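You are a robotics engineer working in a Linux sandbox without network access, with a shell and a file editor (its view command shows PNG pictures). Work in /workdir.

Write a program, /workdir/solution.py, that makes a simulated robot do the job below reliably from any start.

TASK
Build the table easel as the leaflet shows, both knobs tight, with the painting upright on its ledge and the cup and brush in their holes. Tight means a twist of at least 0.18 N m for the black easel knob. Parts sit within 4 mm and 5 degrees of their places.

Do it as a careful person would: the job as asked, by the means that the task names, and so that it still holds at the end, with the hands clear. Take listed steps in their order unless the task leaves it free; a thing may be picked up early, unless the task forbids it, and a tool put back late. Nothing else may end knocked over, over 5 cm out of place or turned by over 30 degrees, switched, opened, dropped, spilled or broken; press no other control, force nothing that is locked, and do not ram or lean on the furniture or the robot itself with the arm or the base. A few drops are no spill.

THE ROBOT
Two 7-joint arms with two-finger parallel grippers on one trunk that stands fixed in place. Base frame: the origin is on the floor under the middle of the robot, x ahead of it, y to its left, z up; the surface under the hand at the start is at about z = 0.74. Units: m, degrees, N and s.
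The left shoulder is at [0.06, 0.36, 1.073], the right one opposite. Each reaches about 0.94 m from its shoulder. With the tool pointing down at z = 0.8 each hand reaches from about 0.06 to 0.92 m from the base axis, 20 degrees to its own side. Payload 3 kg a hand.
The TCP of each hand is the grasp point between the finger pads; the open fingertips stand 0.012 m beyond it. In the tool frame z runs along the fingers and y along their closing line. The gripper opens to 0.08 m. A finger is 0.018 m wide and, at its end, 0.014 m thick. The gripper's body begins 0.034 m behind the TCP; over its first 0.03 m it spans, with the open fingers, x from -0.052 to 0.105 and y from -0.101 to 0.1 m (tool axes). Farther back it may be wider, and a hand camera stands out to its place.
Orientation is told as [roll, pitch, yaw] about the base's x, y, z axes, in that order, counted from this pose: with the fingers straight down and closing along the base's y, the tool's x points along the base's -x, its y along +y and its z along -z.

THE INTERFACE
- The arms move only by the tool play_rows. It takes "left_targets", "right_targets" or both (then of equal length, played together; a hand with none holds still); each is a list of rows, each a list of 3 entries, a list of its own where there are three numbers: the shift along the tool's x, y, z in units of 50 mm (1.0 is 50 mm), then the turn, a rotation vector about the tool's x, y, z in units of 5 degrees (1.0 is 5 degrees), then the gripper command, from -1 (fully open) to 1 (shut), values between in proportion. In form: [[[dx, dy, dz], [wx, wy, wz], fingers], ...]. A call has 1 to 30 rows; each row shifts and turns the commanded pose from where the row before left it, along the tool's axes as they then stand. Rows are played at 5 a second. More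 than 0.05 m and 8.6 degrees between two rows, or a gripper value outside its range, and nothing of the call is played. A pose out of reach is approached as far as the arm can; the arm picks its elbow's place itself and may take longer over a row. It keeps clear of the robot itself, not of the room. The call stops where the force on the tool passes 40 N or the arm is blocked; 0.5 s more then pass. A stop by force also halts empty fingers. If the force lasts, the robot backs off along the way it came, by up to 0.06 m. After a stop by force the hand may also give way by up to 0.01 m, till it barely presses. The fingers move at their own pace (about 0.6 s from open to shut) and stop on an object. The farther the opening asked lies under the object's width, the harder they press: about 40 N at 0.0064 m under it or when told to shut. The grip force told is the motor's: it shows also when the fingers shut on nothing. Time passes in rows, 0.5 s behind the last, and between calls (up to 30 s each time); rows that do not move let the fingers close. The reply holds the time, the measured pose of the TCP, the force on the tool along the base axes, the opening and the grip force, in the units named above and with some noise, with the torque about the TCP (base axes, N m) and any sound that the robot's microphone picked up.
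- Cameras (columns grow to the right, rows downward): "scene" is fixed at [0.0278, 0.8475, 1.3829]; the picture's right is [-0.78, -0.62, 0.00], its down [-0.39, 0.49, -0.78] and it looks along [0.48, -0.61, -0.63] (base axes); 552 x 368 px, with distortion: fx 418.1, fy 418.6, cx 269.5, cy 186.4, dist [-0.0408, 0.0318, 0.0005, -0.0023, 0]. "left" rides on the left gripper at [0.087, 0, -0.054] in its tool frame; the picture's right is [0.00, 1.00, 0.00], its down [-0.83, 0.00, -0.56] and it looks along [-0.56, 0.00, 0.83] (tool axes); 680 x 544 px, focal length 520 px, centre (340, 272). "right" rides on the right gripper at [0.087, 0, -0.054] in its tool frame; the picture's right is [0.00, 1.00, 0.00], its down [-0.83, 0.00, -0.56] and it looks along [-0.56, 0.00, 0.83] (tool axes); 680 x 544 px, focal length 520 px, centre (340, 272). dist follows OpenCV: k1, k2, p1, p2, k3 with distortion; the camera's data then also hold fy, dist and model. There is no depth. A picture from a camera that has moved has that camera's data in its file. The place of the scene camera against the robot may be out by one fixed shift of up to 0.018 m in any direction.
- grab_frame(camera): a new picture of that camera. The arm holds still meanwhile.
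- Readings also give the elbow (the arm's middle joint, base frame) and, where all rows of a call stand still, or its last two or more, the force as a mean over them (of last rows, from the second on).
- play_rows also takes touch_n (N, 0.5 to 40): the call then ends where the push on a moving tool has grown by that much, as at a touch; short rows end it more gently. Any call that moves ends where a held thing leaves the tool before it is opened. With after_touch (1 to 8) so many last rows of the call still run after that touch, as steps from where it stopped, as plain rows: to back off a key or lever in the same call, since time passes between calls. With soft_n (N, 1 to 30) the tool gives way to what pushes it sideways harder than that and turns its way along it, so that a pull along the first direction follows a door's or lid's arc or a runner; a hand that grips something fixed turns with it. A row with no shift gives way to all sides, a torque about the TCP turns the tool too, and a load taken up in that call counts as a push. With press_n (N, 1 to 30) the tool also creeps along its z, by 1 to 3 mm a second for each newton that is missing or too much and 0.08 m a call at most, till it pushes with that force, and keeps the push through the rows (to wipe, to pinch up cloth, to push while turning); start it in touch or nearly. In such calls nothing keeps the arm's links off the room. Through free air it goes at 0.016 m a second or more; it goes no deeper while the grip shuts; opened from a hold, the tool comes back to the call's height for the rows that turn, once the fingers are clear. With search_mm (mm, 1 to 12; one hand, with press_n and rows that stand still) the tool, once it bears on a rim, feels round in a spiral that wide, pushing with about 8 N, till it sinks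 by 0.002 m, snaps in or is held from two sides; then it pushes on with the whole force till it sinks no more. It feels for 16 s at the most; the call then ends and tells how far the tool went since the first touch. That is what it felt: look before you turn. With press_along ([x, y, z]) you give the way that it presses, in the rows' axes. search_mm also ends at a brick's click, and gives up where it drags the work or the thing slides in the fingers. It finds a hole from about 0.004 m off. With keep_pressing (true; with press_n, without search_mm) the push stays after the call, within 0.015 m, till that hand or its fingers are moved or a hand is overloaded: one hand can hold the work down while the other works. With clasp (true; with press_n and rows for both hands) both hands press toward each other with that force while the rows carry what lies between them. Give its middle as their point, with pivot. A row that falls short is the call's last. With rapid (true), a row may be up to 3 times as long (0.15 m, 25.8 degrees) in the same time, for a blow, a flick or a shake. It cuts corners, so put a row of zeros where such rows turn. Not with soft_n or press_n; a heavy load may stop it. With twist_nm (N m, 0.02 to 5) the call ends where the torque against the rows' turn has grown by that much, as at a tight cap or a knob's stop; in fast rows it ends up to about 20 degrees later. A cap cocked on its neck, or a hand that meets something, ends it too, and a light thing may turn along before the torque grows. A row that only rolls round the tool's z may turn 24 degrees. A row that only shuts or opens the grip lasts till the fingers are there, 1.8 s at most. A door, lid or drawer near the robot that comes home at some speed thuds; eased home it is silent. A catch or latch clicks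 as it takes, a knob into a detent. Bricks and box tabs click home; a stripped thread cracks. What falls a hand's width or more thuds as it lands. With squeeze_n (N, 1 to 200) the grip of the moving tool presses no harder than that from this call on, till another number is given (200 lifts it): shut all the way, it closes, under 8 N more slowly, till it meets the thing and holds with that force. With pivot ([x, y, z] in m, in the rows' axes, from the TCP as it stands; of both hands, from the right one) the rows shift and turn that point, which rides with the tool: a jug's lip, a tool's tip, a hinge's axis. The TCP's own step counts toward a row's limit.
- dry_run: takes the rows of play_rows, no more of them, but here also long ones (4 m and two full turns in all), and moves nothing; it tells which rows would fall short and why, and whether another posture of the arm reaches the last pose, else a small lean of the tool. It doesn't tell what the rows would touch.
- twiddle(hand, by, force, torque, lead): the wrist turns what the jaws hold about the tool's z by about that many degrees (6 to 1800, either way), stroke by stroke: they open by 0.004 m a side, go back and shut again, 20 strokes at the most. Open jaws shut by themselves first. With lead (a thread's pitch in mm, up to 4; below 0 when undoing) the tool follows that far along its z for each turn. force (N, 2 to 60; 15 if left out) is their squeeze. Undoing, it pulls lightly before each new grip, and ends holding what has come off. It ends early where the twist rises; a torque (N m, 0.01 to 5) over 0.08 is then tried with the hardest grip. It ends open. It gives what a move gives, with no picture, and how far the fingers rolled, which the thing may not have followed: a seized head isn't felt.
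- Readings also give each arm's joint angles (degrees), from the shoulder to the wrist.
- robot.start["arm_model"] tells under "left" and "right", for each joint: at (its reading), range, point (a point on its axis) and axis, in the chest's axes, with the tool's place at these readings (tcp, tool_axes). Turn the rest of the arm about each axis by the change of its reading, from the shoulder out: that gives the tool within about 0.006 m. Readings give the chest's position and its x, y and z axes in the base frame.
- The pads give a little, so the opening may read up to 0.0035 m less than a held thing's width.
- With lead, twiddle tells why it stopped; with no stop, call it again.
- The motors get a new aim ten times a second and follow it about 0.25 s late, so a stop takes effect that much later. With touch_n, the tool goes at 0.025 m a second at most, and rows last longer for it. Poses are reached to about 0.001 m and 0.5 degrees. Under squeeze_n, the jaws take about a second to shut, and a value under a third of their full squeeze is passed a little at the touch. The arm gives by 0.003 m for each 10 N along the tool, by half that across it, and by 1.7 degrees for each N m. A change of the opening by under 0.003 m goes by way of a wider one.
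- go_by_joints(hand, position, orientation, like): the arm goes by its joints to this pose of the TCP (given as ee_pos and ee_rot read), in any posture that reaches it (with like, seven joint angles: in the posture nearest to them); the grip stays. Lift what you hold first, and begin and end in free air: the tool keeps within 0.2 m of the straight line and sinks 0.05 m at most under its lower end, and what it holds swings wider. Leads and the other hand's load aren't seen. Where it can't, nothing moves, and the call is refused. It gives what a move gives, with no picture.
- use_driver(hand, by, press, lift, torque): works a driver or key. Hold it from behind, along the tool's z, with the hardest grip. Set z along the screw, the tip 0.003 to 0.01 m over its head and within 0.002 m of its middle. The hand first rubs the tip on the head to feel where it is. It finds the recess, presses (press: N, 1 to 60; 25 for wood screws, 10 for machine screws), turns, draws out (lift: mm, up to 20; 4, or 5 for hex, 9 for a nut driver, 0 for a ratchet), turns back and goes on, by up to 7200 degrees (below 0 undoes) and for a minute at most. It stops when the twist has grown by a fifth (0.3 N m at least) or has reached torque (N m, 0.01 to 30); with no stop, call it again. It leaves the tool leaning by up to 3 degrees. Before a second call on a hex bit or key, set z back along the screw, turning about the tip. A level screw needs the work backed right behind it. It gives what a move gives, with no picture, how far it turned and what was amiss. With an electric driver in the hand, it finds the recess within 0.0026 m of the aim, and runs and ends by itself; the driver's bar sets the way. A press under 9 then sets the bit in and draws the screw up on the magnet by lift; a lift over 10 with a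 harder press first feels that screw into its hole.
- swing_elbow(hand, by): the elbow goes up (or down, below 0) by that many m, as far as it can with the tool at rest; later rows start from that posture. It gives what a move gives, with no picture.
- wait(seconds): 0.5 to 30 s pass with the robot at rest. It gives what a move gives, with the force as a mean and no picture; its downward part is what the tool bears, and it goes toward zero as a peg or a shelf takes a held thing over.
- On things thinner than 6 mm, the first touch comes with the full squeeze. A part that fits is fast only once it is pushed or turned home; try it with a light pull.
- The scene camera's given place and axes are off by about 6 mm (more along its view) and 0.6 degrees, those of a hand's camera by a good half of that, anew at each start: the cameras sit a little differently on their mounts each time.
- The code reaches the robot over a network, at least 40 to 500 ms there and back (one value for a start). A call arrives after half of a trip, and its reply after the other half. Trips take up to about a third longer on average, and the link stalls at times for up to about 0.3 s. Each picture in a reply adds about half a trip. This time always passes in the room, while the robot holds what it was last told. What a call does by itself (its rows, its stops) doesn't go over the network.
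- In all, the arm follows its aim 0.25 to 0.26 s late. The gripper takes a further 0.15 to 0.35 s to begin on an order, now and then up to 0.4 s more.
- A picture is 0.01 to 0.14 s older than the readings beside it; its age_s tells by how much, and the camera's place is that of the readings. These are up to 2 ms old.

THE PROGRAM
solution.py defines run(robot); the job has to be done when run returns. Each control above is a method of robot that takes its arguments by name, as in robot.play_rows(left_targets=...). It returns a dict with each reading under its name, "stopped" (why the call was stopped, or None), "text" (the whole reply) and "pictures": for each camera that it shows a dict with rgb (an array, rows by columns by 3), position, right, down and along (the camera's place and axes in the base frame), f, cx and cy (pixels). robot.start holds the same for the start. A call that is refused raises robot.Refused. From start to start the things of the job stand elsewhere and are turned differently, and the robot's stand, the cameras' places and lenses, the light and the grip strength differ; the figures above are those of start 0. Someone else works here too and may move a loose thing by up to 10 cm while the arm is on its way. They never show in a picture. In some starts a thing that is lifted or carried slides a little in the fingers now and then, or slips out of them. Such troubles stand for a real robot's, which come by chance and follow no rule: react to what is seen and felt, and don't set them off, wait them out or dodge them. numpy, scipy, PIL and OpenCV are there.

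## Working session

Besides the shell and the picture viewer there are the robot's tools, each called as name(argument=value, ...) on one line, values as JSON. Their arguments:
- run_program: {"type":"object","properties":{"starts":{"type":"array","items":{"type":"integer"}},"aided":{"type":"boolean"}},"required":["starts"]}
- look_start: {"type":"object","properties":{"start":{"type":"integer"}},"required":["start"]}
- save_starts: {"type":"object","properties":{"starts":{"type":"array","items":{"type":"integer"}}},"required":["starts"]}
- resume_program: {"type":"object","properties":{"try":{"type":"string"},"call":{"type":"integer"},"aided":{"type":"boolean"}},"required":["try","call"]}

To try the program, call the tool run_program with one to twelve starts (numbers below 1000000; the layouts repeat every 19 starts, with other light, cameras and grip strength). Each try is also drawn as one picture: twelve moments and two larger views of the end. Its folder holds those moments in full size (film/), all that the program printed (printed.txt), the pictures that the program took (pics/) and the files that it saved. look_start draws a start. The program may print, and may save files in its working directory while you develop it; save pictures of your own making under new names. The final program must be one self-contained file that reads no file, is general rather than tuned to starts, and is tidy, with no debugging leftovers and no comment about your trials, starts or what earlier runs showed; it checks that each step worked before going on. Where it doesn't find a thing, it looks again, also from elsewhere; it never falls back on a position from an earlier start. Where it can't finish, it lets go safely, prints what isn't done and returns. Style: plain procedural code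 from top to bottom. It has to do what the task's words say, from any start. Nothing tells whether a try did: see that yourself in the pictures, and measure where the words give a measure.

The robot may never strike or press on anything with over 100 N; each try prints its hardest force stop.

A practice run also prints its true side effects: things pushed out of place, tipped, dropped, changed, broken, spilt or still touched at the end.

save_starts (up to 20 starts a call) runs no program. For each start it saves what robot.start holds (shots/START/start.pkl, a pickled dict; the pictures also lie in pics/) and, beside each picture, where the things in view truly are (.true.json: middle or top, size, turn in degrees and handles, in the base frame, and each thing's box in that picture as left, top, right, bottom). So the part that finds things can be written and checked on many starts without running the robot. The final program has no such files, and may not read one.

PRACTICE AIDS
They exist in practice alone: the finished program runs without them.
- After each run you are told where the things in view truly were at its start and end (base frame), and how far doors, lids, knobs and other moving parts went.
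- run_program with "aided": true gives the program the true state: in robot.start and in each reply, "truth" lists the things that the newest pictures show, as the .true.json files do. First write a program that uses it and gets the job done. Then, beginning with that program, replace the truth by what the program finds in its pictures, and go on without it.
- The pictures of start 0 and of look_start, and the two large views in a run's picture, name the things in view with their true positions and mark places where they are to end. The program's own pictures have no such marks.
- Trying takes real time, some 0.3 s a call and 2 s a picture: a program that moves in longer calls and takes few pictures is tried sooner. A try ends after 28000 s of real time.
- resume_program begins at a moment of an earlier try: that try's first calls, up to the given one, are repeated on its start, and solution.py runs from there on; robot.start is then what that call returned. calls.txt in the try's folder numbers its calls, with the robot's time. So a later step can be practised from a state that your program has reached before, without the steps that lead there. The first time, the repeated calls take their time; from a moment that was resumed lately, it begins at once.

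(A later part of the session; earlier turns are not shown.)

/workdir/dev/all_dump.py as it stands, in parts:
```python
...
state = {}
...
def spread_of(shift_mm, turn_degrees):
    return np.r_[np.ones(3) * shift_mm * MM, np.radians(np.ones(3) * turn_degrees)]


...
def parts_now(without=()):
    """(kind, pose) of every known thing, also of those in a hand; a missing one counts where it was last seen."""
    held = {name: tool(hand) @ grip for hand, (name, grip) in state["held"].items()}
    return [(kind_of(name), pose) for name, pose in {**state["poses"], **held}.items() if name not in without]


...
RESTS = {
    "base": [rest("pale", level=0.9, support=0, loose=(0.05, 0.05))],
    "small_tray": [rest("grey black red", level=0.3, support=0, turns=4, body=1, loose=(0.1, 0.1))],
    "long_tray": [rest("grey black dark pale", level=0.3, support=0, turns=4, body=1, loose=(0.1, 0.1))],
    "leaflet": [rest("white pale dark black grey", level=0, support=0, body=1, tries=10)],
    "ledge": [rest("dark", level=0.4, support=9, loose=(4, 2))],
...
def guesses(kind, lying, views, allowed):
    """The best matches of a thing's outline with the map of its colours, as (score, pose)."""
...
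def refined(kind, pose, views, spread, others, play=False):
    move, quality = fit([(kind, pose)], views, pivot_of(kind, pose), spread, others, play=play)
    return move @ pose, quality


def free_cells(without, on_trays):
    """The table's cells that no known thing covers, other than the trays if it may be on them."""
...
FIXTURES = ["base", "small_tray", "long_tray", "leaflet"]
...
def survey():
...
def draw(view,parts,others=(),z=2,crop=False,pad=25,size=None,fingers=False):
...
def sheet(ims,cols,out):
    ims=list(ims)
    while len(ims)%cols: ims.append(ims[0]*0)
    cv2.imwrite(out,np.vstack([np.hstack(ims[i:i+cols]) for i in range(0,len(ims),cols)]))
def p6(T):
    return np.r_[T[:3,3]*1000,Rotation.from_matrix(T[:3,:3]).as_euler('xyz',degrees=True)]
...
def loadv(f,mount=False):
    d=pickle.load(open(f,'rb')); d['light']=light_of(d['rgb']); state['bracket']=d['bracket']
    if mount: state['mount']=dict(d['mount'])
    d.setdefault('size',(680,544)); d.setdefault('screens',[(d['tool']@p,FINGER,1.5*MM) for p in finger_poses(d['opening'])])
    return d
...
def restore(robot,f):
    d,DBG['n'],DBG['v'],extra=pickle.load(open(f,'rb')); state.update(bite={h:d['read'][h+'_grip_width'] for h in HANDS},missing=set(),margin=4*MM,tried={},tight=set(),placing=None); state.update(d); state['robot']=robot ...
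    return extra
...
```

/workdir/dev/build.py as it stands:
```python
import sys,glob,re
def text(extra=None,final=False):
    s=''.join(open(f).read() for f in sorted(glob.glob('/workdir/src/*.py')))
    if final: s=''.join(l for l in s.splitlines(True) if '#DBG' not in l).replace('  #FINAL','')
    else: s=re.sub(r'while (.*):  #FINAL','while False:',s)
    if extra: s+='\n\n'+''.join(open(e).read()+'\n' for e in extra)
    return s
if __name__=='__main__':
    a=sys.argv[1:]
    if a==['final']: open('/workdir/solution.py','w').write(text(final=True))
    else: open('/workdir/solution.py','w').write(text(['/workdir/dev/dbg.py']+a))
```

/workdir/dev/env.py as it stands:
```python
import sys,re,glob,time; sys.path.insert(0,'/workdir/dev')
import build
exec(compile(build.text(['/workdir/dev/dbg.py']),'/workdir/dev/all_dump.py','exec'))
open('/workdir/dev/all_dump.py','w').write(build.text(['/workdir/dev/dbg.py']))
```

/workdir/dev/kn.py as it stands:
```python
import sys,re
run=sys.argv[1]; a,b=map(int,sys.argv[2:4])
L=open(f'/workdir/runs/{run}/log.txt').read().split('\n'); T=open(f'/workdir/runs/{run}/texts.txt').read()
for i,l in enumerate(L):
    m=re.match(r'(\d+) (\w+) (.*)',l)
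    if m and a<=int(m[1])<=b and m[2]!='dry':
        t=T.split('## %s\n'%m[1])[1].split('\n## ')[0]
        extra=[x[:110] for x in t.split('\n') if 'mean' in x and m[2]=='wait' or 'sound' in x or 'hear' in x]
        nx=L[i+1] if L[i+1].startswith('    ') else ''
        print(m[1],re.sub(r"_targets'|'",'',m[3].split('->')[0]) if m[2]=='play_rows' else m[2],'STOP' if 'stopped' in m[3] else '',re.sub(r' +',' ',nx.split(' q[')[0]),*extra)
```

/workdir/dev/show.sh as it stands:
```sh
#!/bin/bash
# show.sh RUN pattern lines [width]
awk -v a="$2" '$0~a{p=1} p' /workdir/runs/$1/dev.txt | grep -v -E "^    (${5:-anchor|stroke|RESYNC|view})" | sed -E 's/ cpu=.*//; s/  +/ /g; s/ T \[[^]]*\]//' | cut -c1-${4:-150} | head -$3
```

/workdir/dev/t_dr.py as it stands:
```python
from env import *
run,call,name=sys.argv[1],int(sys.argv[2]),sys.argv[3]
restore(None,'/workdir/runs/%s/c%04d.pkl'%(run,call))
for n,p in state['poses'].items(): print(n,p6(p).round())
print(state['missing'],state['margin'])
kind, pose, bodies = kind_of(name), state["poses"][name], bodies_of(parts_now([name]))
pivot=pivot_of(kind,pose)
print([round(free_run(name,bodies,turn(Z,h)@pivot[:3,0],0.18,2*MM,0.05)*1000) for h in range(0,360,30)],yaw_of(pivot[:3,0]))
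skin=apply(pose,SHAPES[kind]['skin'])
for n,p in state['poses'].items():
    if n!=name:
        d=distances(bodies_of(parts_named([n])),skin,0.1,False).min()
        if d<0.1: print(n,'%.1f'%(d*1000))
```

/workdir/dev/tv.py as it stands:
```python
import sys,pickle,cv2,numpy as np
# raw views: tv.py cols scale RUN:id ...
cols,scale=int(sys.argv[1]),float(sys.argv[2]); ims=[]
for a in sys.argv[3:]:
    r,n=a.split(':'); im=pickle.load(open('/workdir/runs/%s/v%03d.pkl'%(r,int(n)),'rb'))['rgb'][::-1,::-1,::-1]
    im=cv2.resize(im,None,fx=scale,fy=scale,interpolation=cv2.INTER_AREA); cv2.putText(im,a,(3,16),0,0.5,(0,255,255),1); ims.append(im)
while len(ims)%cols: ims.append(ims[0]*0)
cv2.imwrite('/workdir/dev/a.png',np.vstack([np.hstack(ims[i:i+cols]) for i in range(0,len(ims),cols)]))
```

View /workdir/dev/a.png

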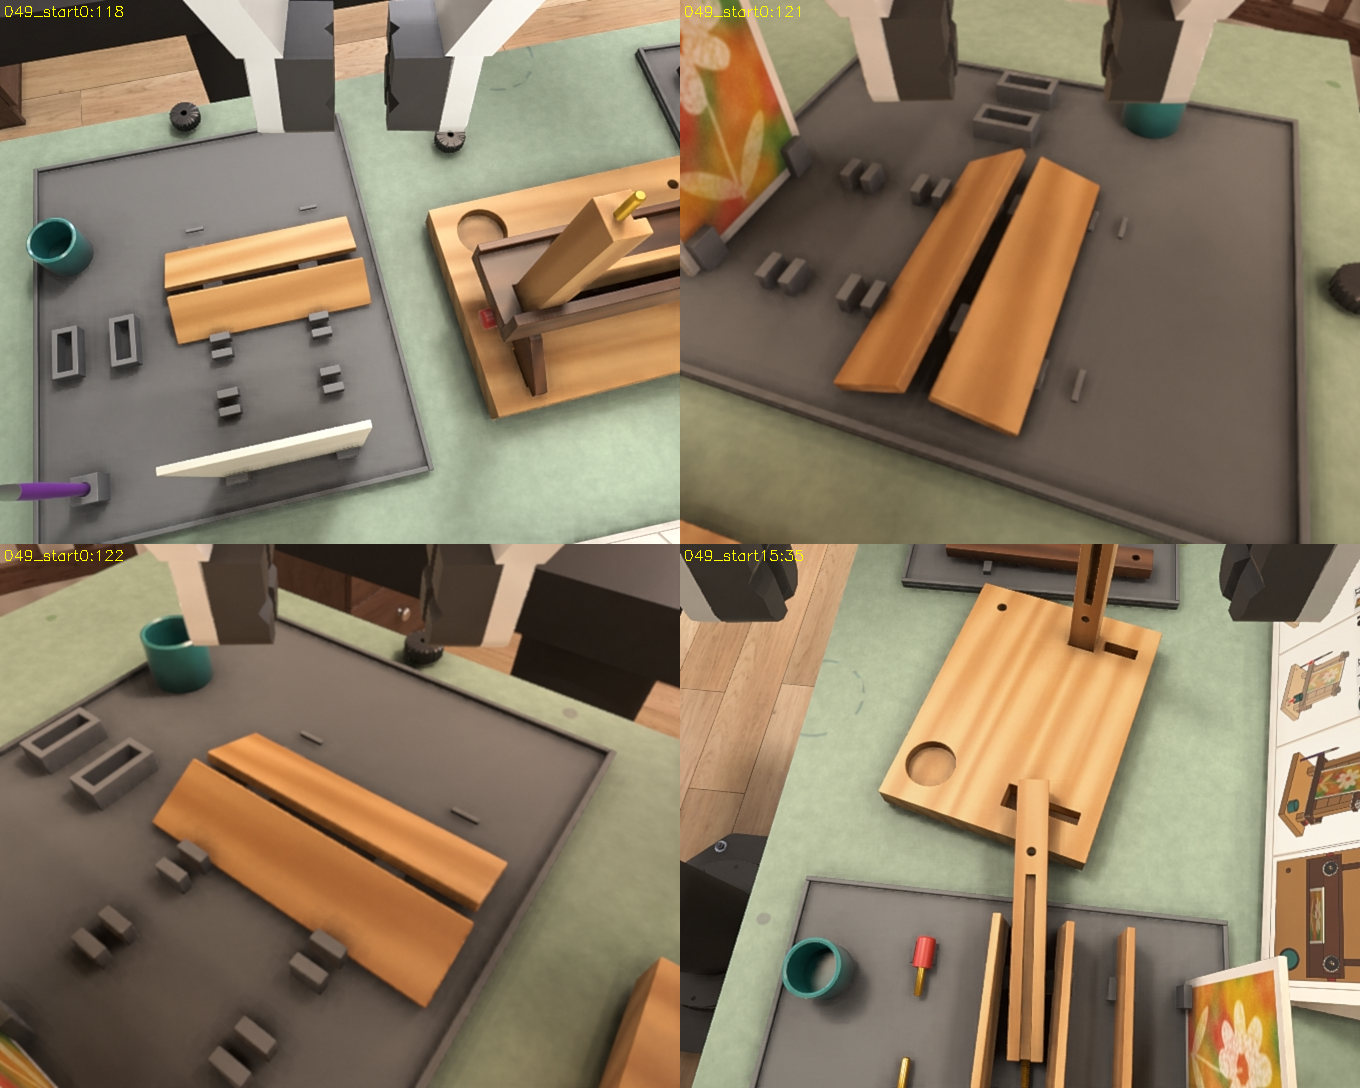

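```bash
cd /workdir/dev; ./show.sh 049_start12 'FORCED DROP upright 1' 60 210; echo; ./show.sh 049_start13 'done brace left|done brace right' 200 170 | tail -42
```

```text
FORCED DROP upright 1 [ 584. 201. 1113.] 15 19
upright right: the upright slipped out of the fingers
== call 155 trouble t=318
 find upright 1 1.09 [ 730.77 2.43 753.9 89.94 0.9 -174.82] [([0.723, 0.091, 0.752], 5.0, 90), ([0.608, 0.271, 0.854], -96.0, 0)] [31, 32, 33]
 look_at upright 1 0.84 [-1.51 0.31 -3.4 0.9 0.3 -0.08]
 plan 6.4 upright 1 left [ 0. 4. 105. 90. -90. 0.] relay drop 0
upright right: the left hand was stopped on its way
== call 178 trouble t=366
 look_at upright 1 0.75 [ 1.05 -0.89 0.5 0.03 0.36 0.02]
 plan 6.4 upright 1 left [ 0. 4. 105. 90. -90. 0.] relay drop 0
 last look 1.00 [0.21 0.02 0.11]
upright right: the upright is not where it was
== call 195 trouble t=396
 find upright 1 1.25 [ 710.51 198.9 751.99 -90.1 -11.62 -174.78] [([0.723, 0.091, 0.752], 5.0, 90), ([0.608, 0.271, 0.854], -96.0, 0)] [39, 40, 41]
 look_at upright 1 0.87 [-0.24 2.92 -0.58 11.52 -0.68 -0.13]
 plan 5.4 upright 1 left [ 0. -4. 105. -90. 90. 0.] relay drop 0
 last look 0.70 [0.27 0.02 0.13]
upright right: the upright is not where it was
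== call 220 trouble t=441
 find upright 1 1.07 [713.21 200.26 752.4 90.1 -0.65 5.15] [([0.723, 0.091, 0.752], 5.0, 90), ([0.608, 0.271, 0.854], -96.0, 0)] [45, 46, 47]
 swing 14 -> 6 [-0.68 -2.29 -1.45 0.13 0.18 -0.37]
 look_at upright 1 0.99 [ 0.51 0.12 -0.62 -0.62 -0.73 -0.04]
 plan 6.4 upright 1 left [ 0. 4. 105. 90. 90. 0.] relay drop 0
 last look 1.00 [ 0.43 0.04 -0.09]
upright right: the upright is not where it was
== call 258 trouble t=514
 find upright 1 0.89 [713.1 200.31 752.72 90.13 -0.69 5.14] [([0.723, 0.091, 0.752], 5.0, 90), ([0.608, 0.271, 0.854], -96.0, 0)] [54, 55, 56]
 swing 14 -> 7 [ 2.47 2.21 0.24 -0.07 0.07 -0.04]
 look_at upright 1 0.98 [ 0.79 0.24 -0.99 -0.62 -0.76 -0.08]
 plan 6.4 upright 1 left [ 0. 4. 105. 90. 90. 0.] relay drop 0
 last look 1.00 [ 0.26 0.02 -0.08]
upright right: the upright is not where it was
== call 298 trouble t=592
Not done: upright right, brace left, brace right, peg left, peg right, ledge placed, slat low, slat middle, slat high, rail placed, knob left, knob right, painting placed, brush placed, cup placed

 plan 7.2 peg 1 right [ 8.7 0. -12. 180. 90. 0. ] relay drop 0
 swing 30 -> 3 [-1.88 0.76 -1.04 -0.3 -0.1 -0. ]
 last look 0.90 [0.62 0.95 0.63]
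 pick peg 1 width 19.9 [ 0.71 0.18 0.42 -0.18 -0.16 0.84] dz -0.6 2.5 0.0
 pick peg 1 width 12.9 [ 0.66 0.27 -1.38 -0.15 -0.16 -0.16] dz -0.6 2.5 0.0
 put_down peg 1 [ 1.23 -0.13 -0.9 -0.1 -0.1 0.04]
== call 621 relay peg left t=1272
 swing 15 -> 5 [ 2.35 1.2 0.65 0.15 -0.22 -0.15]
 look_at peg 1 0.93 [ 0.54 0.8 -0.03 0. 0.25 0.8 ]
 plan 3.4 peg 1 left [ 9.9 0. -18.7 0. -62. 0. ] drop 0
 swing 25 -> 6 [-1.94 -1.08 -1.05 -0.2 -0.32 -0.16]
 last look 0.98 [-0.02 -0.1 -0.28]
 pick peg 1 width 12.8 [-0.38 0.05 0.31 -0.21 -0.04 -0.18] dz 0.5 2.25 0.0
== call 643 detour t=1313
== call 645 no way t=1328
peg left: there is no clear way for the left hand
== call 645 trouble t=1328
== call 646 detour t=1335
== call 646 no way t=1335
peg left: there is no clear way for the left hand
== call 646 trouble t=1335
 put_down peg 1 [-2.58 -0.48 -0.44 -0.01 0.14 -0.18]
 swing 8 -> 4 [-0.15 1.3 0.71 -0.02 0.2 0.1 ]
 look_at peg 1 0.81 [ 0.37 0.4 -0.63 -0. -0.18 0.19]
 plan 3.5 peg 1 left [ 9.9 0. -18.7 0. -62. 0. ] drop 0
 last look 0.85 [-0.12 -0.39 -0.35]
 pick peg 1 width 12.5 [ 0.02 -0.34 0.44 -0.07 0.12 -0.05] dz 0.0 1.75 0.0
== call 683 detour t=1431
== call 686 no way t=1447
peg left: there is no clear way for the left hand
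== call 686 trouble t=1447
 put_down peg 1 [-0.66 -0.43 -0.43 -0.01 -0.02 -0.18]
 look_at peg 1 0.93 [ 0.48 0.64 -0.46 -0. -0.65 -0.72]
 plan 3.4 peg 1 left [ 9.9 0. -18.7 0. -62. 0. ] drop 0
 last look 0.98 [ 0.1 -0.29 -0.34]
 pick peg 1 width 12.7 [-0.21 -0.25 -0.51 0.18 0.15 -0.32] dz 0.1 1.75 0.0
== call 723 detour t=1527
== call 725 no way t=1538
peg left: there is no clear way for the left hand
== call 725 trouble t=1538
 put_down peg 1 [-0.02 1.1 0.52 0.04 -0.15 -0.26]
Not done: peg left, peg right, ledge placed, slat low, slat middle, slat high, rail placed, knob left, knob right, painting placed, brush placed, cup placed
```

```bash
cd /workdir/dev; ./show.sh 049_start18 'done brace right' 62 170; echo ...; ./show.sh 049_start18 'done knob right' 62 170
```

```text
== call 361 done brace right t=686
 swing 23 -> 4 [ 0.28 0.23 -0.24 0.13 -0.1 -0.1 ]
 look_at peg 2 0.85 [-0.02 0.24 0.17 0.03 1.77 1.37]
 plan 7.4 peg 2 left [ 10. 0. -16.6 0. -70. 0. ] drop 0
 swing 18 -> 6 [ 0.31 -2.83 -0.76 0.12 0.27 0.2 ]
 last look 0.91 [-0.17 -0.07 -0.18]
 pick peg 2 width 12.9 [-0.23 -0.03 0.35 -0. -0.11 -0.08] dz 0.0 3.0 0.0
== call 385 detour t=734
== call 387 no way t=749
peg left: there is no clear way for the left hand
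== call 387 trouble t=749
== call 388 detour t=756
== call 388 no way t=756
peg left: there is no clear way for the left hand
== call 388 trouble t=756
 put_down peg 2 [-1.16 -0.5 0.68 0.1 0.1 0. ]
 look_at peg 2 0.90 [ 2.15 0.08 -0.05 -0. -0.04 -0.33]
 plan 4.3 peg 2 left [ 10. 0. -16.6 0. -70. 0. ] drop 0
 last look 0.94 [-0.43 0.25 -0.18]
 pick peg 2 width 12.5 [ 0.1 -0.26 -0.12 0.46 -0.04 0.38] dz 0.4 3.25 0.0
 ERR peg left [0.4 0.3 0.8] [-3.1 -0.8 0.5]
 refit upright left 1.00 [-3.13 -0.2 0. -0.03 -0.22 2.53]
 load peg 2 0.95 [-1.66 -0.74 -1.01 -0.05 -1.41 0.16] 58 67
 ERR peg left [-2. 0.7 0.2] [-2. 0.4 0.5]
 hop [0. 0.] [-116.79 20.65 61.45 89.91 -67.29 92.65] F [-0.95 0.33 0.1 ] w12.5 STOP
 hop [0. 1.2] [-118.29 22.37 61.95 89.91 -67.29 92.65] F [-0.54 0.04 0.4 ] w12.5 STOP
 hop [ 0. -1.2] [-117.02 19.73 60.85 89.91 -67.29 92.65] F [ 0. 0.32 -0.3 ] w12.5 STOP
 hop [1.04 0.6 ] [-108.83 22.36 63.75 89.91 -67.29 92.65] F [ 0.07 0.44 -0.6 ] w12.5 
 slide [-100.8 22.53 63.45 89.91 -67.29 92.65] F [-0.45 -0.56 0.6 ] w12.5 
 home [-96.89 23.02 64.83 90.16 -67.28 92.32] F [-0.76 -0.24 -0.2 ] w12.5 
 pushed 5 [-96.11 23.17 65.5 90.42 -67.26 92.08] F [-5. -0.14 -0.1 ] w12.5 
 TRUE peg left [-0.6 0.24 0. ] yaw -78.0 tilt 93 base err [ 0.61 -0.01 -0.83]
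 seat 0.6 mm 3.1 deg 0.94 0.93 [-0.47 -0.18 -0.36 -1.08 2.67 -0.02]
== call 474 done peg left t=955
 look_at peg 1 0.83 [ 0.21 -0.09 0.5 -0. -0.28 1.2 ]
 plan 4.0 peg 1 right [ 9.9 0. -18.7 0. -62. 0. ] drop 0
 swing 33 -> 7 [ 0.85 -0.35 -1.41 0.11 -0.05 0.1 ]
 last look 0.99 [ 0.02 0.36 -0.55]
 pick peg 1 width 12.4 [-0.28 0.03 -0.72 -0.04 -0.12 -0.1 ] dz -0.2 2.5 0.0
 ERR peg right [-0.7 0.5 0.8] [ 1. -0.7 0.4]
 refit upright right 0.95 [-1.13 -0.06 -0.04 0.47 0.46 0.22]
 load peg 1 0.89 [ 0.75 -0.36 0.23 -0.3 -0.26 0.57] 75 64 75 60
 ERR peg right [-1.6 0.4 1.8] [-0.1 1.9 0.4]
 hop [0. 0.] [112.27 23.18 62.88 -90.78 -67.48 91.11] F [ 0.47 -0.48 1.1 ] w12.4 STOP
 hop [0. 1.2] [112.86 24.31 62.24 -91.04 -67.45 91.35] F [0.44 0.25 0.1 ] w12.4 STOP
 hop [ 0. -1.2] [106.87 21.72 62.74 -91.04 -67.45 91.35] F [ 0.07 0.44 -0.7 ] w12.4 STOP
 slide [100.35 21.37 63.04 -91.04 -67.45 91.35] F [ 0.22 -0.98 -0.4 ] w12.4 
 home [ 93.01 20.65 63.44 -91.04 -67.45 91.35] F [ 2.15 -0.14 1.3 ] w12.4 
 pushed 5 [ 92.79 20.5 63.73 -91.85 -67.48 92.26] F [ 4.84 -0.31 1. ] w12.4 
 TRUE peg right [-0.02 -0.28 0. ] yaw 80.0 tilt 93 base err [-0.79 0.62 -0.54]
 seat 0.4 mm 1.1 deg 0.85 0.88 [-0.33 -0.64 -0.01 0.35 1.01 0. ]
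== call 544 done peg right t=1085
 look_at ledge 0.86 [ 1.17 0.72 0.67 -0.48 0.51 -0.01]
 plan 1.8 ledge left [ 0. -43. 26.5 180. 0. 180. ] drop 0
 last look 0.74 [-0.18 -0.43 -0.07]
 pick ledge width 5.7 [-0.54 0.31 0.12 -0.05 0.43 -0.04] dz 0.0 9.75 0.0
 ERR ledge placed [1. 0.3 1.5] [-3.9 0.5 0.5] [0.1 1.6 0.4]
 swing 37 -> 3 [ 1.72 -2.05 0.45 0.15 0.24 -0.51]
 refit upright left 0.97 [-3.05 -0.28 0. 0.11 -0.2 0.89]
 refit upright right 0.92 [-0.92 -0.14 -0.04 0.13 0.21 0.38]
 load ledge 0.95 [ 2.67 -0.67 -0.49 1.2 -0.66 0.06] 436 450 388 130
 ERR ledge placed [-1.3 -0.7 1.3] [-2.3 0. 0.5] [1.8 0.5 0.4]
...
== call 1267 done knob right t=2610
 press_peg peg left left 5.0
== call 1268 detour t=2613
 TRUE peg left [-6.92 0.29 -1. ] yaw -69.0 tilt 95 base err [ 0.54 0.79 -0.48]
 seat 5.9 mm 7.1 deg 0.80 0.88 0.88 [-0.57 -1.23 -3.72 -2.16 6.67 -0.08]
 swing 22 -> 6 [-0.49 -0.04 0.5 -0.18 0.12 -0.07]
 TRUE peg left [-6.92 0.29 -1. ] yaw -69.0 tilt 95 base err [ 0.38 1.14 -0.78]
 seat 6.4 mm 7.7 deg 0.89 0.89 0.89 [-0.55 -1.77 -4.26 -2.12 7.28 -0.09]
 press_peg peg left left 4.8
== call 1297 detour t=2691
peg left: the peg does not sit in its place
== call 1297 trouble t=2691
 look_at peg left astray 0.97 [ 0.28 -1.25 -1.1 0.2 -2.45 -1.3 ]
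peg left: no grip suits the peg
== call 1306 trouble t=2731
 look_at peg left astray 1.00 [ 0.17 0.04 -0.71 0.04 -0.64 -0.22]
peg left: no grip suits the peg
== call 1317 trouble t=2759
 look_at peg left astray 0.98 [-0.14 -0.47 1.46 -0.03 0.4 0.14]
peg left: no grip suits the peg
== call 1338 trouble t=2813
 look_at peg left astray 1.00 [ 0.17 0.6 -1.31 0.1 -0.14 -0.58]
peg left: no grip suits the peg
== call 1360 trouble t=2862
Not done: peg left, peg right, painting placed, brush placed, cup placed
```

```bash
cd /workdir/dev; export OMP_NUM_THREADS=1 OPENBLAS_NUM_THREADS=1; for r in $(ls -d ../runs/04[0-9]_start{13,18,32,37,51,56} 2>/dev/null); do echo $r; grep -E "^  push|^[a-zA-Z]|plan.*peg|press_peg" $r/dev.txt | cut -c1-120; done; python3 kn.py 049_start12 170 196 | cut -c1-220
```

```text
../runs/040_start13
../runs/041_start13
  push left [-6.16 29.36 -0.  ] []
  push left [-6.12 29.37 -0.  ] []
  push left [-6.09 29.38 -0.  ] []
brace left: the brace does not go in
brace left: the brace does not go in
brace left: the brace does not go in
Not done: brace left, brace right, peg left, peg right, ledge placed, slat low, slat middle, slat high, rail placed, kno
../runs/044_start37
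  plan 4.8 peg 2 left [ 10.    0.  -16.6   0.  -70.    0. ]  drop 0
peg left: the base is not where it was
peg left: the peg is not where it was
  plan 10.2 peg 1 right [  8.9   0.  -23.1   0.  -45.    0. ] relay drop 0
  plan 1.8 peg 1 left [  9.9   0.  -18.7   0.  -62.    0. ]  drop 0
peg right: the peg is not where it was
peg right: no grip suits the peg
Not done: peg right, ledge placed, slat low, slat middle, slat high, rail placed, knob left, knob right, painting placed
../runs/046_start51
  push left [-6.16 29.36 -0.  ] []
  push left [-26.93  13.23  -0.  ] []
  plan 4.8 peg 1 left [ 10.    0.  -16.6   0.  -70.    0. ]  drop 0
  plan 4.5 peg 2 right [  9.9   0.  -18.7   0.  -62.    0. ]  drop 0
    press_peg peg left left 0.9
    press_peg peg right right 0.6
    press_peg peg left left 0.9
    press_peg peg right right 0.6
    press_peg peg right right 0.6
The easel is built.
../runs/046_start56
  plan 4.9 peg 2 left [ 10.    0.  -16.6   0.  -70.    0. ]  drop 0
peg left: the base is not where it was
    press_peg peg left left 0.5
  plan 4.2 peg 1 right [ 10.    0.  -16.6   0.  -70.    0. ]  drop 0
    press_peg peg left left 0.5
    press_peg peg right right 0.6
    press_peg peg left left 0.5
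    press_peg peg right right 0.6
    press_peg peg left right 0.5
    press_peg peg right right 0.6
The easel is built.
../runs/049_start13
  push left [-6.16 29.36 -0.  ] []
  push left [-42.93  13.48  -0.  ] []
FORCED DROP brace 1 [546. -67. 849.] 4 11
brace right: the brace slipped out of the fingers
brace right: the brace is not where it was
brace right: no grip suits the brace
brace right: the brace does not go in
  plan 7.2 peg 1 right [  8.7   0.  -12.  180.   90.    0. ] relay drop 0
  plan 3.4 peg 1 left [  9.9   0.  -18.7   0.  -62.    0. ]  drop 0
peg left: there is no clear way for the left hand
peg left: there is no clear way for the left hand
  plan 3.5 peg 1 left [  9.9   0.  -18.7   0.  -62.    0. ]  drop 0
peg left: there is no clear way for the left hand
  plan 3.4 peg 1 left [  9.9   0.  -18.7   0.  -62.    0. ]  drop 0
peg left: there is no clear way for the left hand
Not done: peg left, peg right, ledge placed, slat low, slat middle, slat high, rail placed, knob left, knob right, paint
../runs/049_start18
FORCED DROP upright 1 [557. 321. 811.] 5 9
upright right: the upright slipped out of the fingers
  plan 7.4 peg 2 left [ 10.    0.  -16.6   0.  -70.    0. ]  drop 0
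peg left: there is no clear way for the left hand
peg left: there is no clear way for the left hand
  plan 4.3 peg 2 left [ 10.    0.  -16.6   0.  -70.    0. ]  drop 0
  plan 4.0 peg 1 right [  9.9   0.  -18.7   0.  -62.    0. ]  drop 0
FORCED DROP slat 2 [495.  91. 823.] 7 13
slat middle: the slat slipped out of the fingers
    press_peg peg left left 4.8
    press_peg peg right right 0.8
FORCED DROP knob 2 [ 539. -143.  796.] 2 8
knob right: the knob slipped out of the fingers
knob right: the knob is not where it was
    press_peg peg left left 5.0
    press_peg peg left left 4.8
peg left: the peg does not sit in its place
peg left: no grip suits the peg
peg left: no grip suits the peg
peg left: no grip suits the peg
peg left: no grip suits the peg
Not done: peg left, peg right, painting placed, brush placed, cup placed
171 {left: 14}    left [658.5 21.4 919.3] [-29.8, 5.3, 111.6] F[0.3, 0.8, -0.2] T[-0.01, 0.02, 0.01] w10.4 g0
172 grab_frame  
174 {left: 18}    left [766.5 191.1 928.6] [0.0, -5.6, -119.9] F[-0.5, -0.5, -0.1] T[-0.01, -0.05, 0.0] w10.4 g0
175 grab_frame  
176 {left: 1}    left [766.7 191. 928.5] [-0.1, -5.6, -120.0] F[-0.1, -0.8, 1.3] T[0.01, 0.03, -0.02] w44.2 g0
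178 {left: 8}  STOP  left [721.2 104.9 808.8] [0.3, -0.4, -84.6] F[-0.4, 0.5, 0.6] T[0.05, 0.01, 0.01] w44.2 g0
179 {right: 1}    right [ 340.2 -680. 1199.7] [0.0, -0.2, 0.1] F[0.0, 0.9, -0.1] T[-0.03, 0.04, -0.03] w80.1 g0
180 {left: 1}    left [721. 105.9 807.9] [0.0, -0.4, -84.6] F[0.2, -0.5, -0.2] T[-0.01, -0.01, 0.03] w53.9 g0
182 {left: 24}    left [ 340.5 680.1 1201.6] [0.3, 0.2, -0.1] F[-0.1, -0.1, -0.1] T[0.0, -0.02, 0.02] w53.9 g0
184 {left: 19}    left [693.3 197.1 927.8] [0.0, -5.4, -72.1] F[0.4, 0.4, 0.5] T[0.03, 0.04, 0.03] w53.9 g0
185 grab_frame  
187 {left: 6}    left [767. 190.1 926.2] [-0.2, -5.5, -120.1] F[0.2, -0.2, -0.7] T[0.01, 0.02, 0.0] w53.9 g0
188 grab_frame  
189 {left: 1}    left [767. 189.8 926.2] [-0.2, -5.5, -120.0] F[1.0, 0.2, -0.2] T[0.02, -0.02, 0.02] w43.8 g0
191 {left: 8}    left [721.4 107.9 795.8] [-0.1, -0.5, -84.9] F[0.2, -0.1, 0.0] T[-0.01, 0.02, -0.01] w43.8 g0
192 {left: 1}    left [722.1 106.6 795.4] [0.1, -0.5, -84.9] F[-0.9, 0.6, 1.1] T[0.06, -0.19, 0.07] w43.8 g0
193 grab_frame  
194 {left: 9, touch_n: 5}  STOP  left [722.3 106.8 793.9] [-0.1, -0.5, -84.9] F[-0.6, 0.4, 0.1] T[0.0, -0.01, 0.0] w43.8 g0
195 {left: 7}    left [721.5 106.3 844.2] [0.0, -0.5, -84.9] F[-0.5, 0.2, 0.6] T[0.01, -0.03, 0.0] w43.8 g0
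196 {right: 1}    right [ 340.1 -680. 1199.8] [0.0, -0.2, 0.1] F[-0.1, 0.4, -1.0] T[0.01, -0.01, 0.0] w80.1 g0grep: ../runs/040_start13/dev.txt: No such file or directory
```

```bash
cd /workdir/dev; export OMP_NUM_THREADS=1 OPENBLAS_NUM_THREADS=1; grep -A8 -E "^## (178|194)$" ../runs/049_start12/texts.txt | cut -c1-330; python3 t_dr.py 049_start12 195 'upright 1' | head -4; python3 tv.py 3 0.66 049_start12:31 049_start12:32 049_start12:33 049_start12:36 049_start12:37 049_start12:38; cat ../runs/049_start12/survey.txt | head -4
```

```text
## 178
clock: 365.8
left_ee_pos: [0.7212, 0.1049, 0.8088]
left_ee_rot: [0.3, -0.4, -84.6]
left_wrist_force: [-0.4, 0.5, 0.6]
left_wrist_torque: [0.05, 0.01, 0.01]
left_grip_width: 0.0442
left_gripper_force: 0.1
left_joint angles: [16.6, 47.5, 5.4, 87.3, -5.3, 45.0, -60.6]
--
## 194
clock: 393.4
left_ee_pos: [0.7223, 0.1068, 0.7939]
left_ee_rot: [-0.1, -0.5, -84.9]
left_wrist_force: [-0.6, 0.4, 0.1]
left_wrist_torque: [0.0, -0.01, 0.0]
left_grip_width: 0.0438
left_gripper_force: 0.1
left_joint angles: [17.8, 49.2, 3.7, 86.4, -3.3, 44.3, -62.3]
base [575. 190. 740.   0.   0. -96.]
small_tray [ 485. -109.  741.   -0.   -0.  -90.]
long_tray [502. 497. 741.   0.   0. -85.]
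leaflet [985. 100. 744.  -0.  -1. -86.]
base [538.29 189.7  740.     0.01   0.   -96.82]
small_tray [ 485.41 -109.46  740.52   -0.11   -0.01  -90.1 ]
long_tray [501.52 496.66 741.15   0.11   0.04 -85.42]
leaflet [985.15  99.6  744.23  -0.39  -0.67 -85.5 ]
```

View /workdir/dev/a.png

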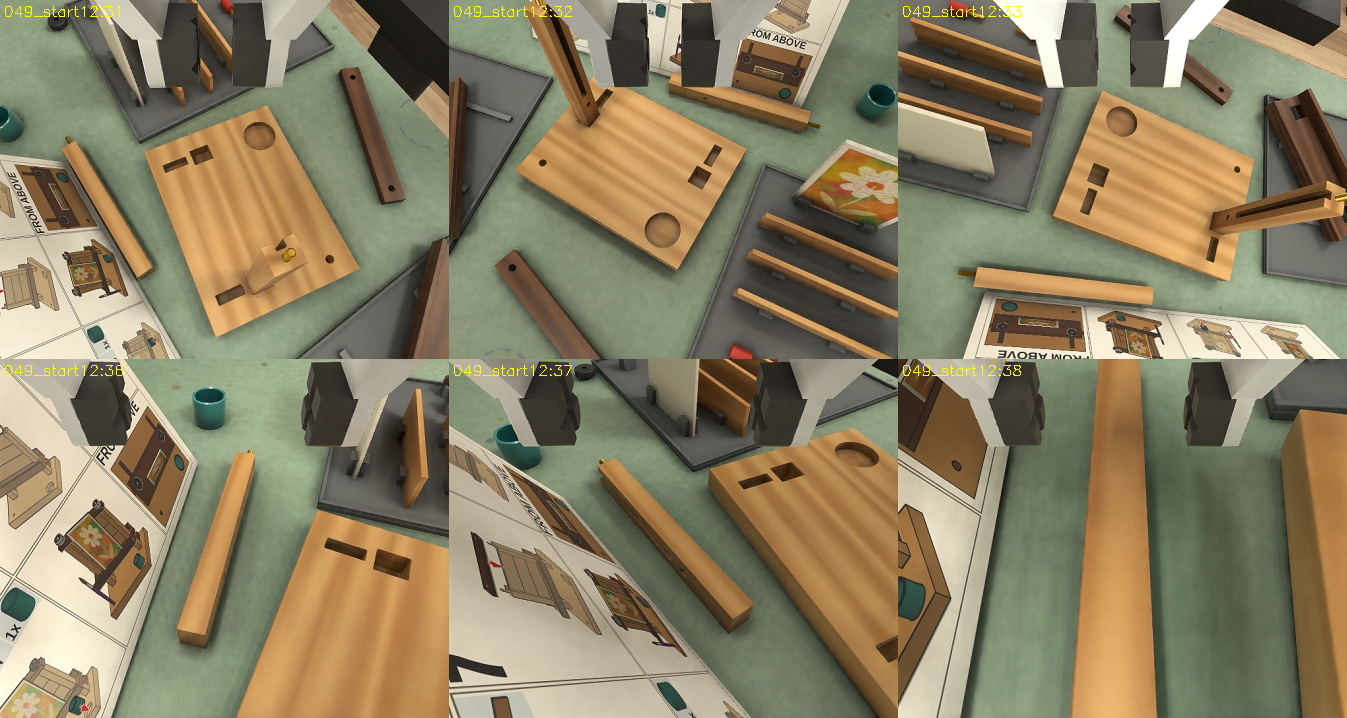

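View /workdir/runs/049_start12/film.png

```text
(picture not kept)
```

```bash
cd /workdir/dev; python3 - <<'EOF'
import glob,re,collections
D=collections.defaultdict(list)
for f in sorted(glob.glob('/workdir/runs/04*_start*/survey.txt')):
    r=f.split('/')[3]; s=int(r.split('start')[1])
    for l in open(f):
        if l.startswith('leaflet'):
            v=[float(x) for x in re.findall(r'-?\d+\.?\d*',l)]
            q=''
            try: q=[x for x in open(f.replace('survey','dev')) if x.strip().startswith('leaflet ')][0].split()[1]
            except Exception: pass
            D[s%19].append('%s:(%d,%d,%d)%s'%(r[1:3]+'_'+str(s),v[0],v[1],v[5],q))
for k in sorted(D): print(k,*D[k])
EOF
cat ../src/32_colour.py
```

```text
0 41_0:(771,218,-91)0.48 44_19:(772,217,-91)0.48 45_38:(771,218,-91)0.49 46_57:(772,233,-91)0.46 48_38:(771,218,-91)0.49 49_0:(772,218,-91)0.48
1 40_1:(853,212,-80) 41_1:(856,197,-80) 45_39:(856,198,-80) 46_58:(855,197,-80) 49_1:(856,197,-80)
2 41_2:(675,139,-104)0.44 45_40:(675,138,-104)0.44 46_59:(675,140,-104)0.45 48_40:(675,137,-104)0.44
3 41_3:(684,279,-92)0.42 44_22:(686,279,-92)0.42 45_41:(685,263,-92)0.45 46_60:(686,279,-92)0.41 49_3:(684,264,-92)0.45
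4 44_23:(816,116,-80) 45_42:(818,116,-80) 46_61:(817,118,-80)
5 41_5:(766,132,-96) 44_24:(764,132,-96) 45_43:(766,132,-96) 48_43:(766,132,-96) 49_5:(766,131,-96)
6 40_6:(684,109,-90) 44_25:(683,112,-90)0.48 45_44:(685,109,-90)0.47
7 40_7:(822,111,-79) 41_7:(822,112,-78) 45_45:(822,110,-78) 49_7:(820,127,-78)
8 41_8:(761,238,-90)0.49 45_46:(762,239,-90)0.48 48_46:(762,239,-90)0.45
9 40_9:(788,91,-81) 44_28:(784,105,-81) 45_47:(784,105,-81) 49_9:(788,90,-81)
10 41_10:(728,47,-81) 44_29:(730,47,-81) 45_48:(732,30,-81)0.50 49_10:(728,46,-81)
11 40_11:(709,114,-88) 44_30:(710,115,-88) 45_49:(710,116,-87) 48_49:(711,101,-87)0.47
12 40_12:(984,105,-85) 44_31:(727,217,-85)0.49 46_50:(727,215,-85)0.50 49_12:(985,99,-85)
13 40_13:(832,165,-95) 41_13:(832,165,-95) 46_51:(833,165,-95) 49_13:(833,165,-95)
14 46_52:(836,138,-91) 48_52:(836,138,-91)
15 40_15:(793,148,-95) 41_15:(793,148,-95) 44_34:(792,148,-95) 46_53:(794,148,-95) 49_15:(793,148,-95)
16 40_16:(719,220,-84) 41_16:(719,220,-84)0.43 46_54:(718,220,-84)0.44 49_16:(720,205,-84)
17 40_17:(793,147,-73) 41_17:(792,147,-73) 46_55:(793,146,-74)
18 44_37:(806,294,-93) 46_56:(804,280,-92) 49_18:(805,278,-93)


# ---------------------------------------------------------------- colours and maps

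# Red over green, blue over green and lightness (logarithms), each counted from the table's colour, and their spreads.
COLOURS = {
    "table": ((0, 0, -0.1), (0.035, 0.035, 0.45)),
    "grey": ((0.11, 0.12, -0.28), (0.045, 0.04, 0.22)),
    "black": ((0.13, 0.10, -0.95), (0.07, 0.06, 0.3)),
    "pale": ((0.33, -0.26, 0.0), (0.09, 0.09, 0.35)),
    "dark": ((0.42, -0.08, -0.62), (0.09, 0.08, 0.3)),
    "red": ((1.05, 0.0, -0.45), (0.25, 0.12, 0.35)),
    "teal": ((-0.6, 0.1, -0.65), (0.3, 0.1, 0.5)),
    "purple": ((0.6, 0.8, -0.6), (0.25, 0.27, 0.35)),
    "white": ((0.12, 0.07, 0.35), (0.05, 0.06, 0.18)),
    "paint": ((0.2, -0.85, -0.15), (0.4, 0.28, 0.35)),
}
CELL = 2 * MM
MAP_CORNER = np.array([0.16, -0.70])
MAP_SIZE = (820, 430)


def colour_shares(view):
    """For each colour, how surely each pixel has it (0 to 255)."""
    if "shares" not in view:
        logs = np.log(cv2.GaussianBlur(view["rgb"].astype(np.float32), (0, 0), 0.8) + 5)
        tints = np.dstack([logs[..., 0] - logs[..., 1], logs[..., 2] - logs[..., 1], logs.mean(-1)])
        sample = tints[::6, ::6].reshape(-1, 3)
        sample = sample[(sample[:, 2] > 3.9) & (sample[:, 1] - sample[:, 0] > -0.3)]
        greenness = -sample[:, :2].sum(1)
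        table = np.median(sample[greenness > np.percentile(greenness, 90)], axis=0)
        for _ in range(4):
            table = np.median(sample[np.linalg.norm(sample[:, :2] - table[:2], axis=1) < 0.06], axis=0)
        tints -= table
        odds = {name: np.exp(-0.5 * (((tints - np.float32(mean)) / np.float32(spread)) ** 2).sum(-1)) for name, (mean, spread) in COLOURS.items()}
        total = sum(odds.values()) + 2e-4
        shares = {name: value / total for name, value in odds.items()}
        dimmer = cv2.morphologyEx(cv2.GaussianBlur(tints[..., 2], (0, 0), 1.5), cv2.MORPH_BLACKHAT, np.ones((61, 61), np.uint8))
        shares["dim"] = (shares["grey"] + shares["black"]) * np.clip(dimmer / 0.45, 0, 1)
        view["shares"] = {name: (255 * share).astype(np.uint8) for name, share in shares.items()}
    return view["shares"]


def open_pixels(view):
    """Which pixels are not covered by the hand's own fingers."""
    free = np.ones(view["rgb"].shape[:2], np.uint8)
    for pose, pieces, _ in view["screens"][:2]:
        outline = cv2.convexHull(project(view, apply(pose, np.vstack([piece["corners"] for piece in pieces])))[0].astype(np.int32))
        cv2.fillConvexPoly(free, outline, 0)
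        cv2.polylines(free, [outline], True, 0, 60)
    return free


def colour_map(views, colours, height):
    """A plan of one level: the share of the views that see one of the colours there (rows: x, columns: y)."""
    total, count = np.zeros((2, *MAP_SIZE[::-1]), np.float32)
    for view in views:
        pixels, local = project(view, np.array([(*MAP_CORNER + CELL * np.array(step), height) for step in ((0, 1), (1, 0), (0, 0))]))
        lens = np.array([[view["f"], 0, view["centre"][0]], [0, view["f"], view["centre"][1]], [0, 0, 1]])
        warp = lens @ (local - np.array([[1], [1], [0]]) * local[2]).T
        ahead = warp[2, 0] * np.arange(MAP_SIZE[0]) + warp[2, 1] * np.arange(MAP_SIZE[1])[:, None] + warp[2, 2] > 0
        flat = lambda layer: cv2.warpPerspective(layer, warp, MAP_SIZE, flags=cv2.INTER_LINEAR | cv2.WARP_INVERSE_MAP) * ahead
        free = open_pixels(view)
        total += flat(sum(colour_shares(view)[name] for name in colours) * free)
        count += flat(255 * free)
    return total / np.maximum(count, 128)
```

```bash
cd /workdir/dev; export OMP_NUM_THREADS=1 OPENBLAS_NUM_THREADS=1; cat t_sv.py | head -30; cat > t_lf.py <<'EOF'
from env import *
def survey_views(run):
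    c=sorted(glob.glob('/workdir/runs/%s/c*.pkl'%run))[0]; restore(None,c)
    vs=[loadv(f) for f in sorted(glob.glob('/workdir/runs/%s/v00*.pkl'%run))[:8]]
    return [v for v in vs if v['given'][2,3]>1.25]
if __name__=='__main__':
    views=survey_views(sys.argv[1]); print(len(views))
    keep={k:state['poses'][k] for k in FIXTURES[:3]}; state['poses']=keep
    lying=RESTS['leaflet'][0]; others=[p for p in parts_now() if 'tray' not in p[0]]
    res=[]
    for score,pose in guesses('leaflet',lying,views,free_cells([],False)):
        p,q=refined('leaflet',pose,views,spread_of([3,3,0.5],[0.5,0.5,2.5]),others); print('%.2f %.2f %.2f'%(score,q,q*max(score,0)**0.5),p6(pose).round(),p6(p).round()); res.append((q*max(score,0)**0.5,p))
    res.sort(key=lambda r:-r[0])
    sheet([cv2.resize(draw(v,[('leaflet',res[0][1])],z=1),None,fx=0.55,fy=0.55,interpolation=cv2.INTER_AREA) for v in views],4,'a.png')
EOF
python3 t_lf.py 049_start12
```

```text
from env import *
import resource,cProfile,pstats
run=sys.argv[1]; i=int(run.split('start')[1])
print('import',time.process_time(),resource.getrusage(0).ru_maxrss//1000)
use_start(i); vs=[loadv(f) for f in sorted(glob.glob(f'../runs/{run}/v*.pkl'))[:16]]
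def f():
    views=vs[:8]; state['top']=table_top(views)
    for name in KIT:
        boxed = kind_of(name) in ("slat", "painting", "brace", "peg", "brush")
        DBG['verbose']=name in sys.argv[2:]
        pose, value = search(name, views, apply(state["poses"]["small_tray"], SHAPES["small_tray"]["corners"]) if boxed else None)
        state["poses"][name] = pose; print(name,'%.2f'%value,end='; ')
        if name == "base": calibrate(views)
    print('search',time.process_time(),resource.getrusage(0).ru_maxrss//1000)
    calibrate(vs)
    for name in KIT[1:]:
        kind = kind_of(name)
        state["poses"][name], _ = refined(kind, state["poses"][name], vs, spread_of(2, [*RESTS[kind][0]["loose"], 1.5]), parts_now([name]))
if 'prof' in sys.argv: cProfile.run('f()','/tmp/p'); pstats.Stats('/tmp/p').sort_stats('tottime').print_stats(12)
else: f()
print('end',time.process_time(),resource.getrusage(0).ru_maxrss//1000,time.time()-DBG['t0'])
8
0.51 0.37 0.26 [1013.  147.  741.    0.    0.   93.] [1006.  144.  741.   -0.    0.   95.]
0.51 0.65 0.46 [983. 145. 741.   0.   0. -87.] [983. 141. 741.  -0.  -0. -85.]
0.50 0.37 0.26 [1009.  186.  741.    0.    0.   96.] [1006.  181.  742.   -1.    0.   95.]
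0.50 0.52 0.37 [979. 182. 741.   0.   0. -84.] [980. 184. 741.   0.  -0. -85.]
0.49 0.26 0.18 [757. 226. 741.   0.   0.  96.] [752. 231. 741.   0.  -0.  99.]
0.49 0.70 0.49 [727. 222. 741.   0.   0. -84.] [727. 217. 744.  -1.   0. -85.]
0.49 0.35 0.25 [1015.  107.  741.    0.    0.   93.] [1007.  111.  741.    0.    0.   95.]
0.49 0.64 0.45 [985. 105. 741.   0.   0. -87.] [987. 100. 741.   0.  -0. -85.]
0.48 0.37 0.26 [1005.  224.  741.    0.    0.   96.] [996. 224. 741.   0.  -0.  95.]
0.48 0.49 0.34 [975. 220. 741.   0.   0. -84.] [976. 222. 741.   0.  -0. -85.]
0.47 0.29 0.20 [1017.   69.  741.    0.    0.   93.] [1012.   70.  742.   -0.    0.   95.]
0.47 0.50 0.35 [987.  67. 741.   0.   0. -87.] [990.  65. 741.   0.  -0. -85.]
0.45 0.39 0.26 [1001.  262.  741.    0.    0.   96.] [994. 256. 741.   0.   0.  95.]
0.45 0.49 0.33 [971. 258. 741.   0.   0. -84.] [973. 261. 741.   0.   0. -85.]
0.44 0.21 0.14 [761. 188. 741.   0.   0.  96.] [758. 186. 740.   1.   0.  96.]
0.44 0.41 0.27 [731. 184. 741.   0.   0. -84.] [729. 186. 742.  -1.   1. -85.]
0.44 0.26 0.17 [753. 264. 741.   0.   0.  96.] [747. 261. 741.   0.   0.  94.]
0.44 0.43 0.29 [723. 260. 741.   0.   0. -84.] [723. 261. 743.  -1.   0. -85.]
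0.43 0.37 0.24 [1019.   31.  741.    0.    0.   93.] [1014.   33.  741.    0.   -0.   95.]
0.43 0.44 0.29 [989.  29. 741.   0.   0. -87.] [993.  27. 741.   0.  -0. -85.]
```

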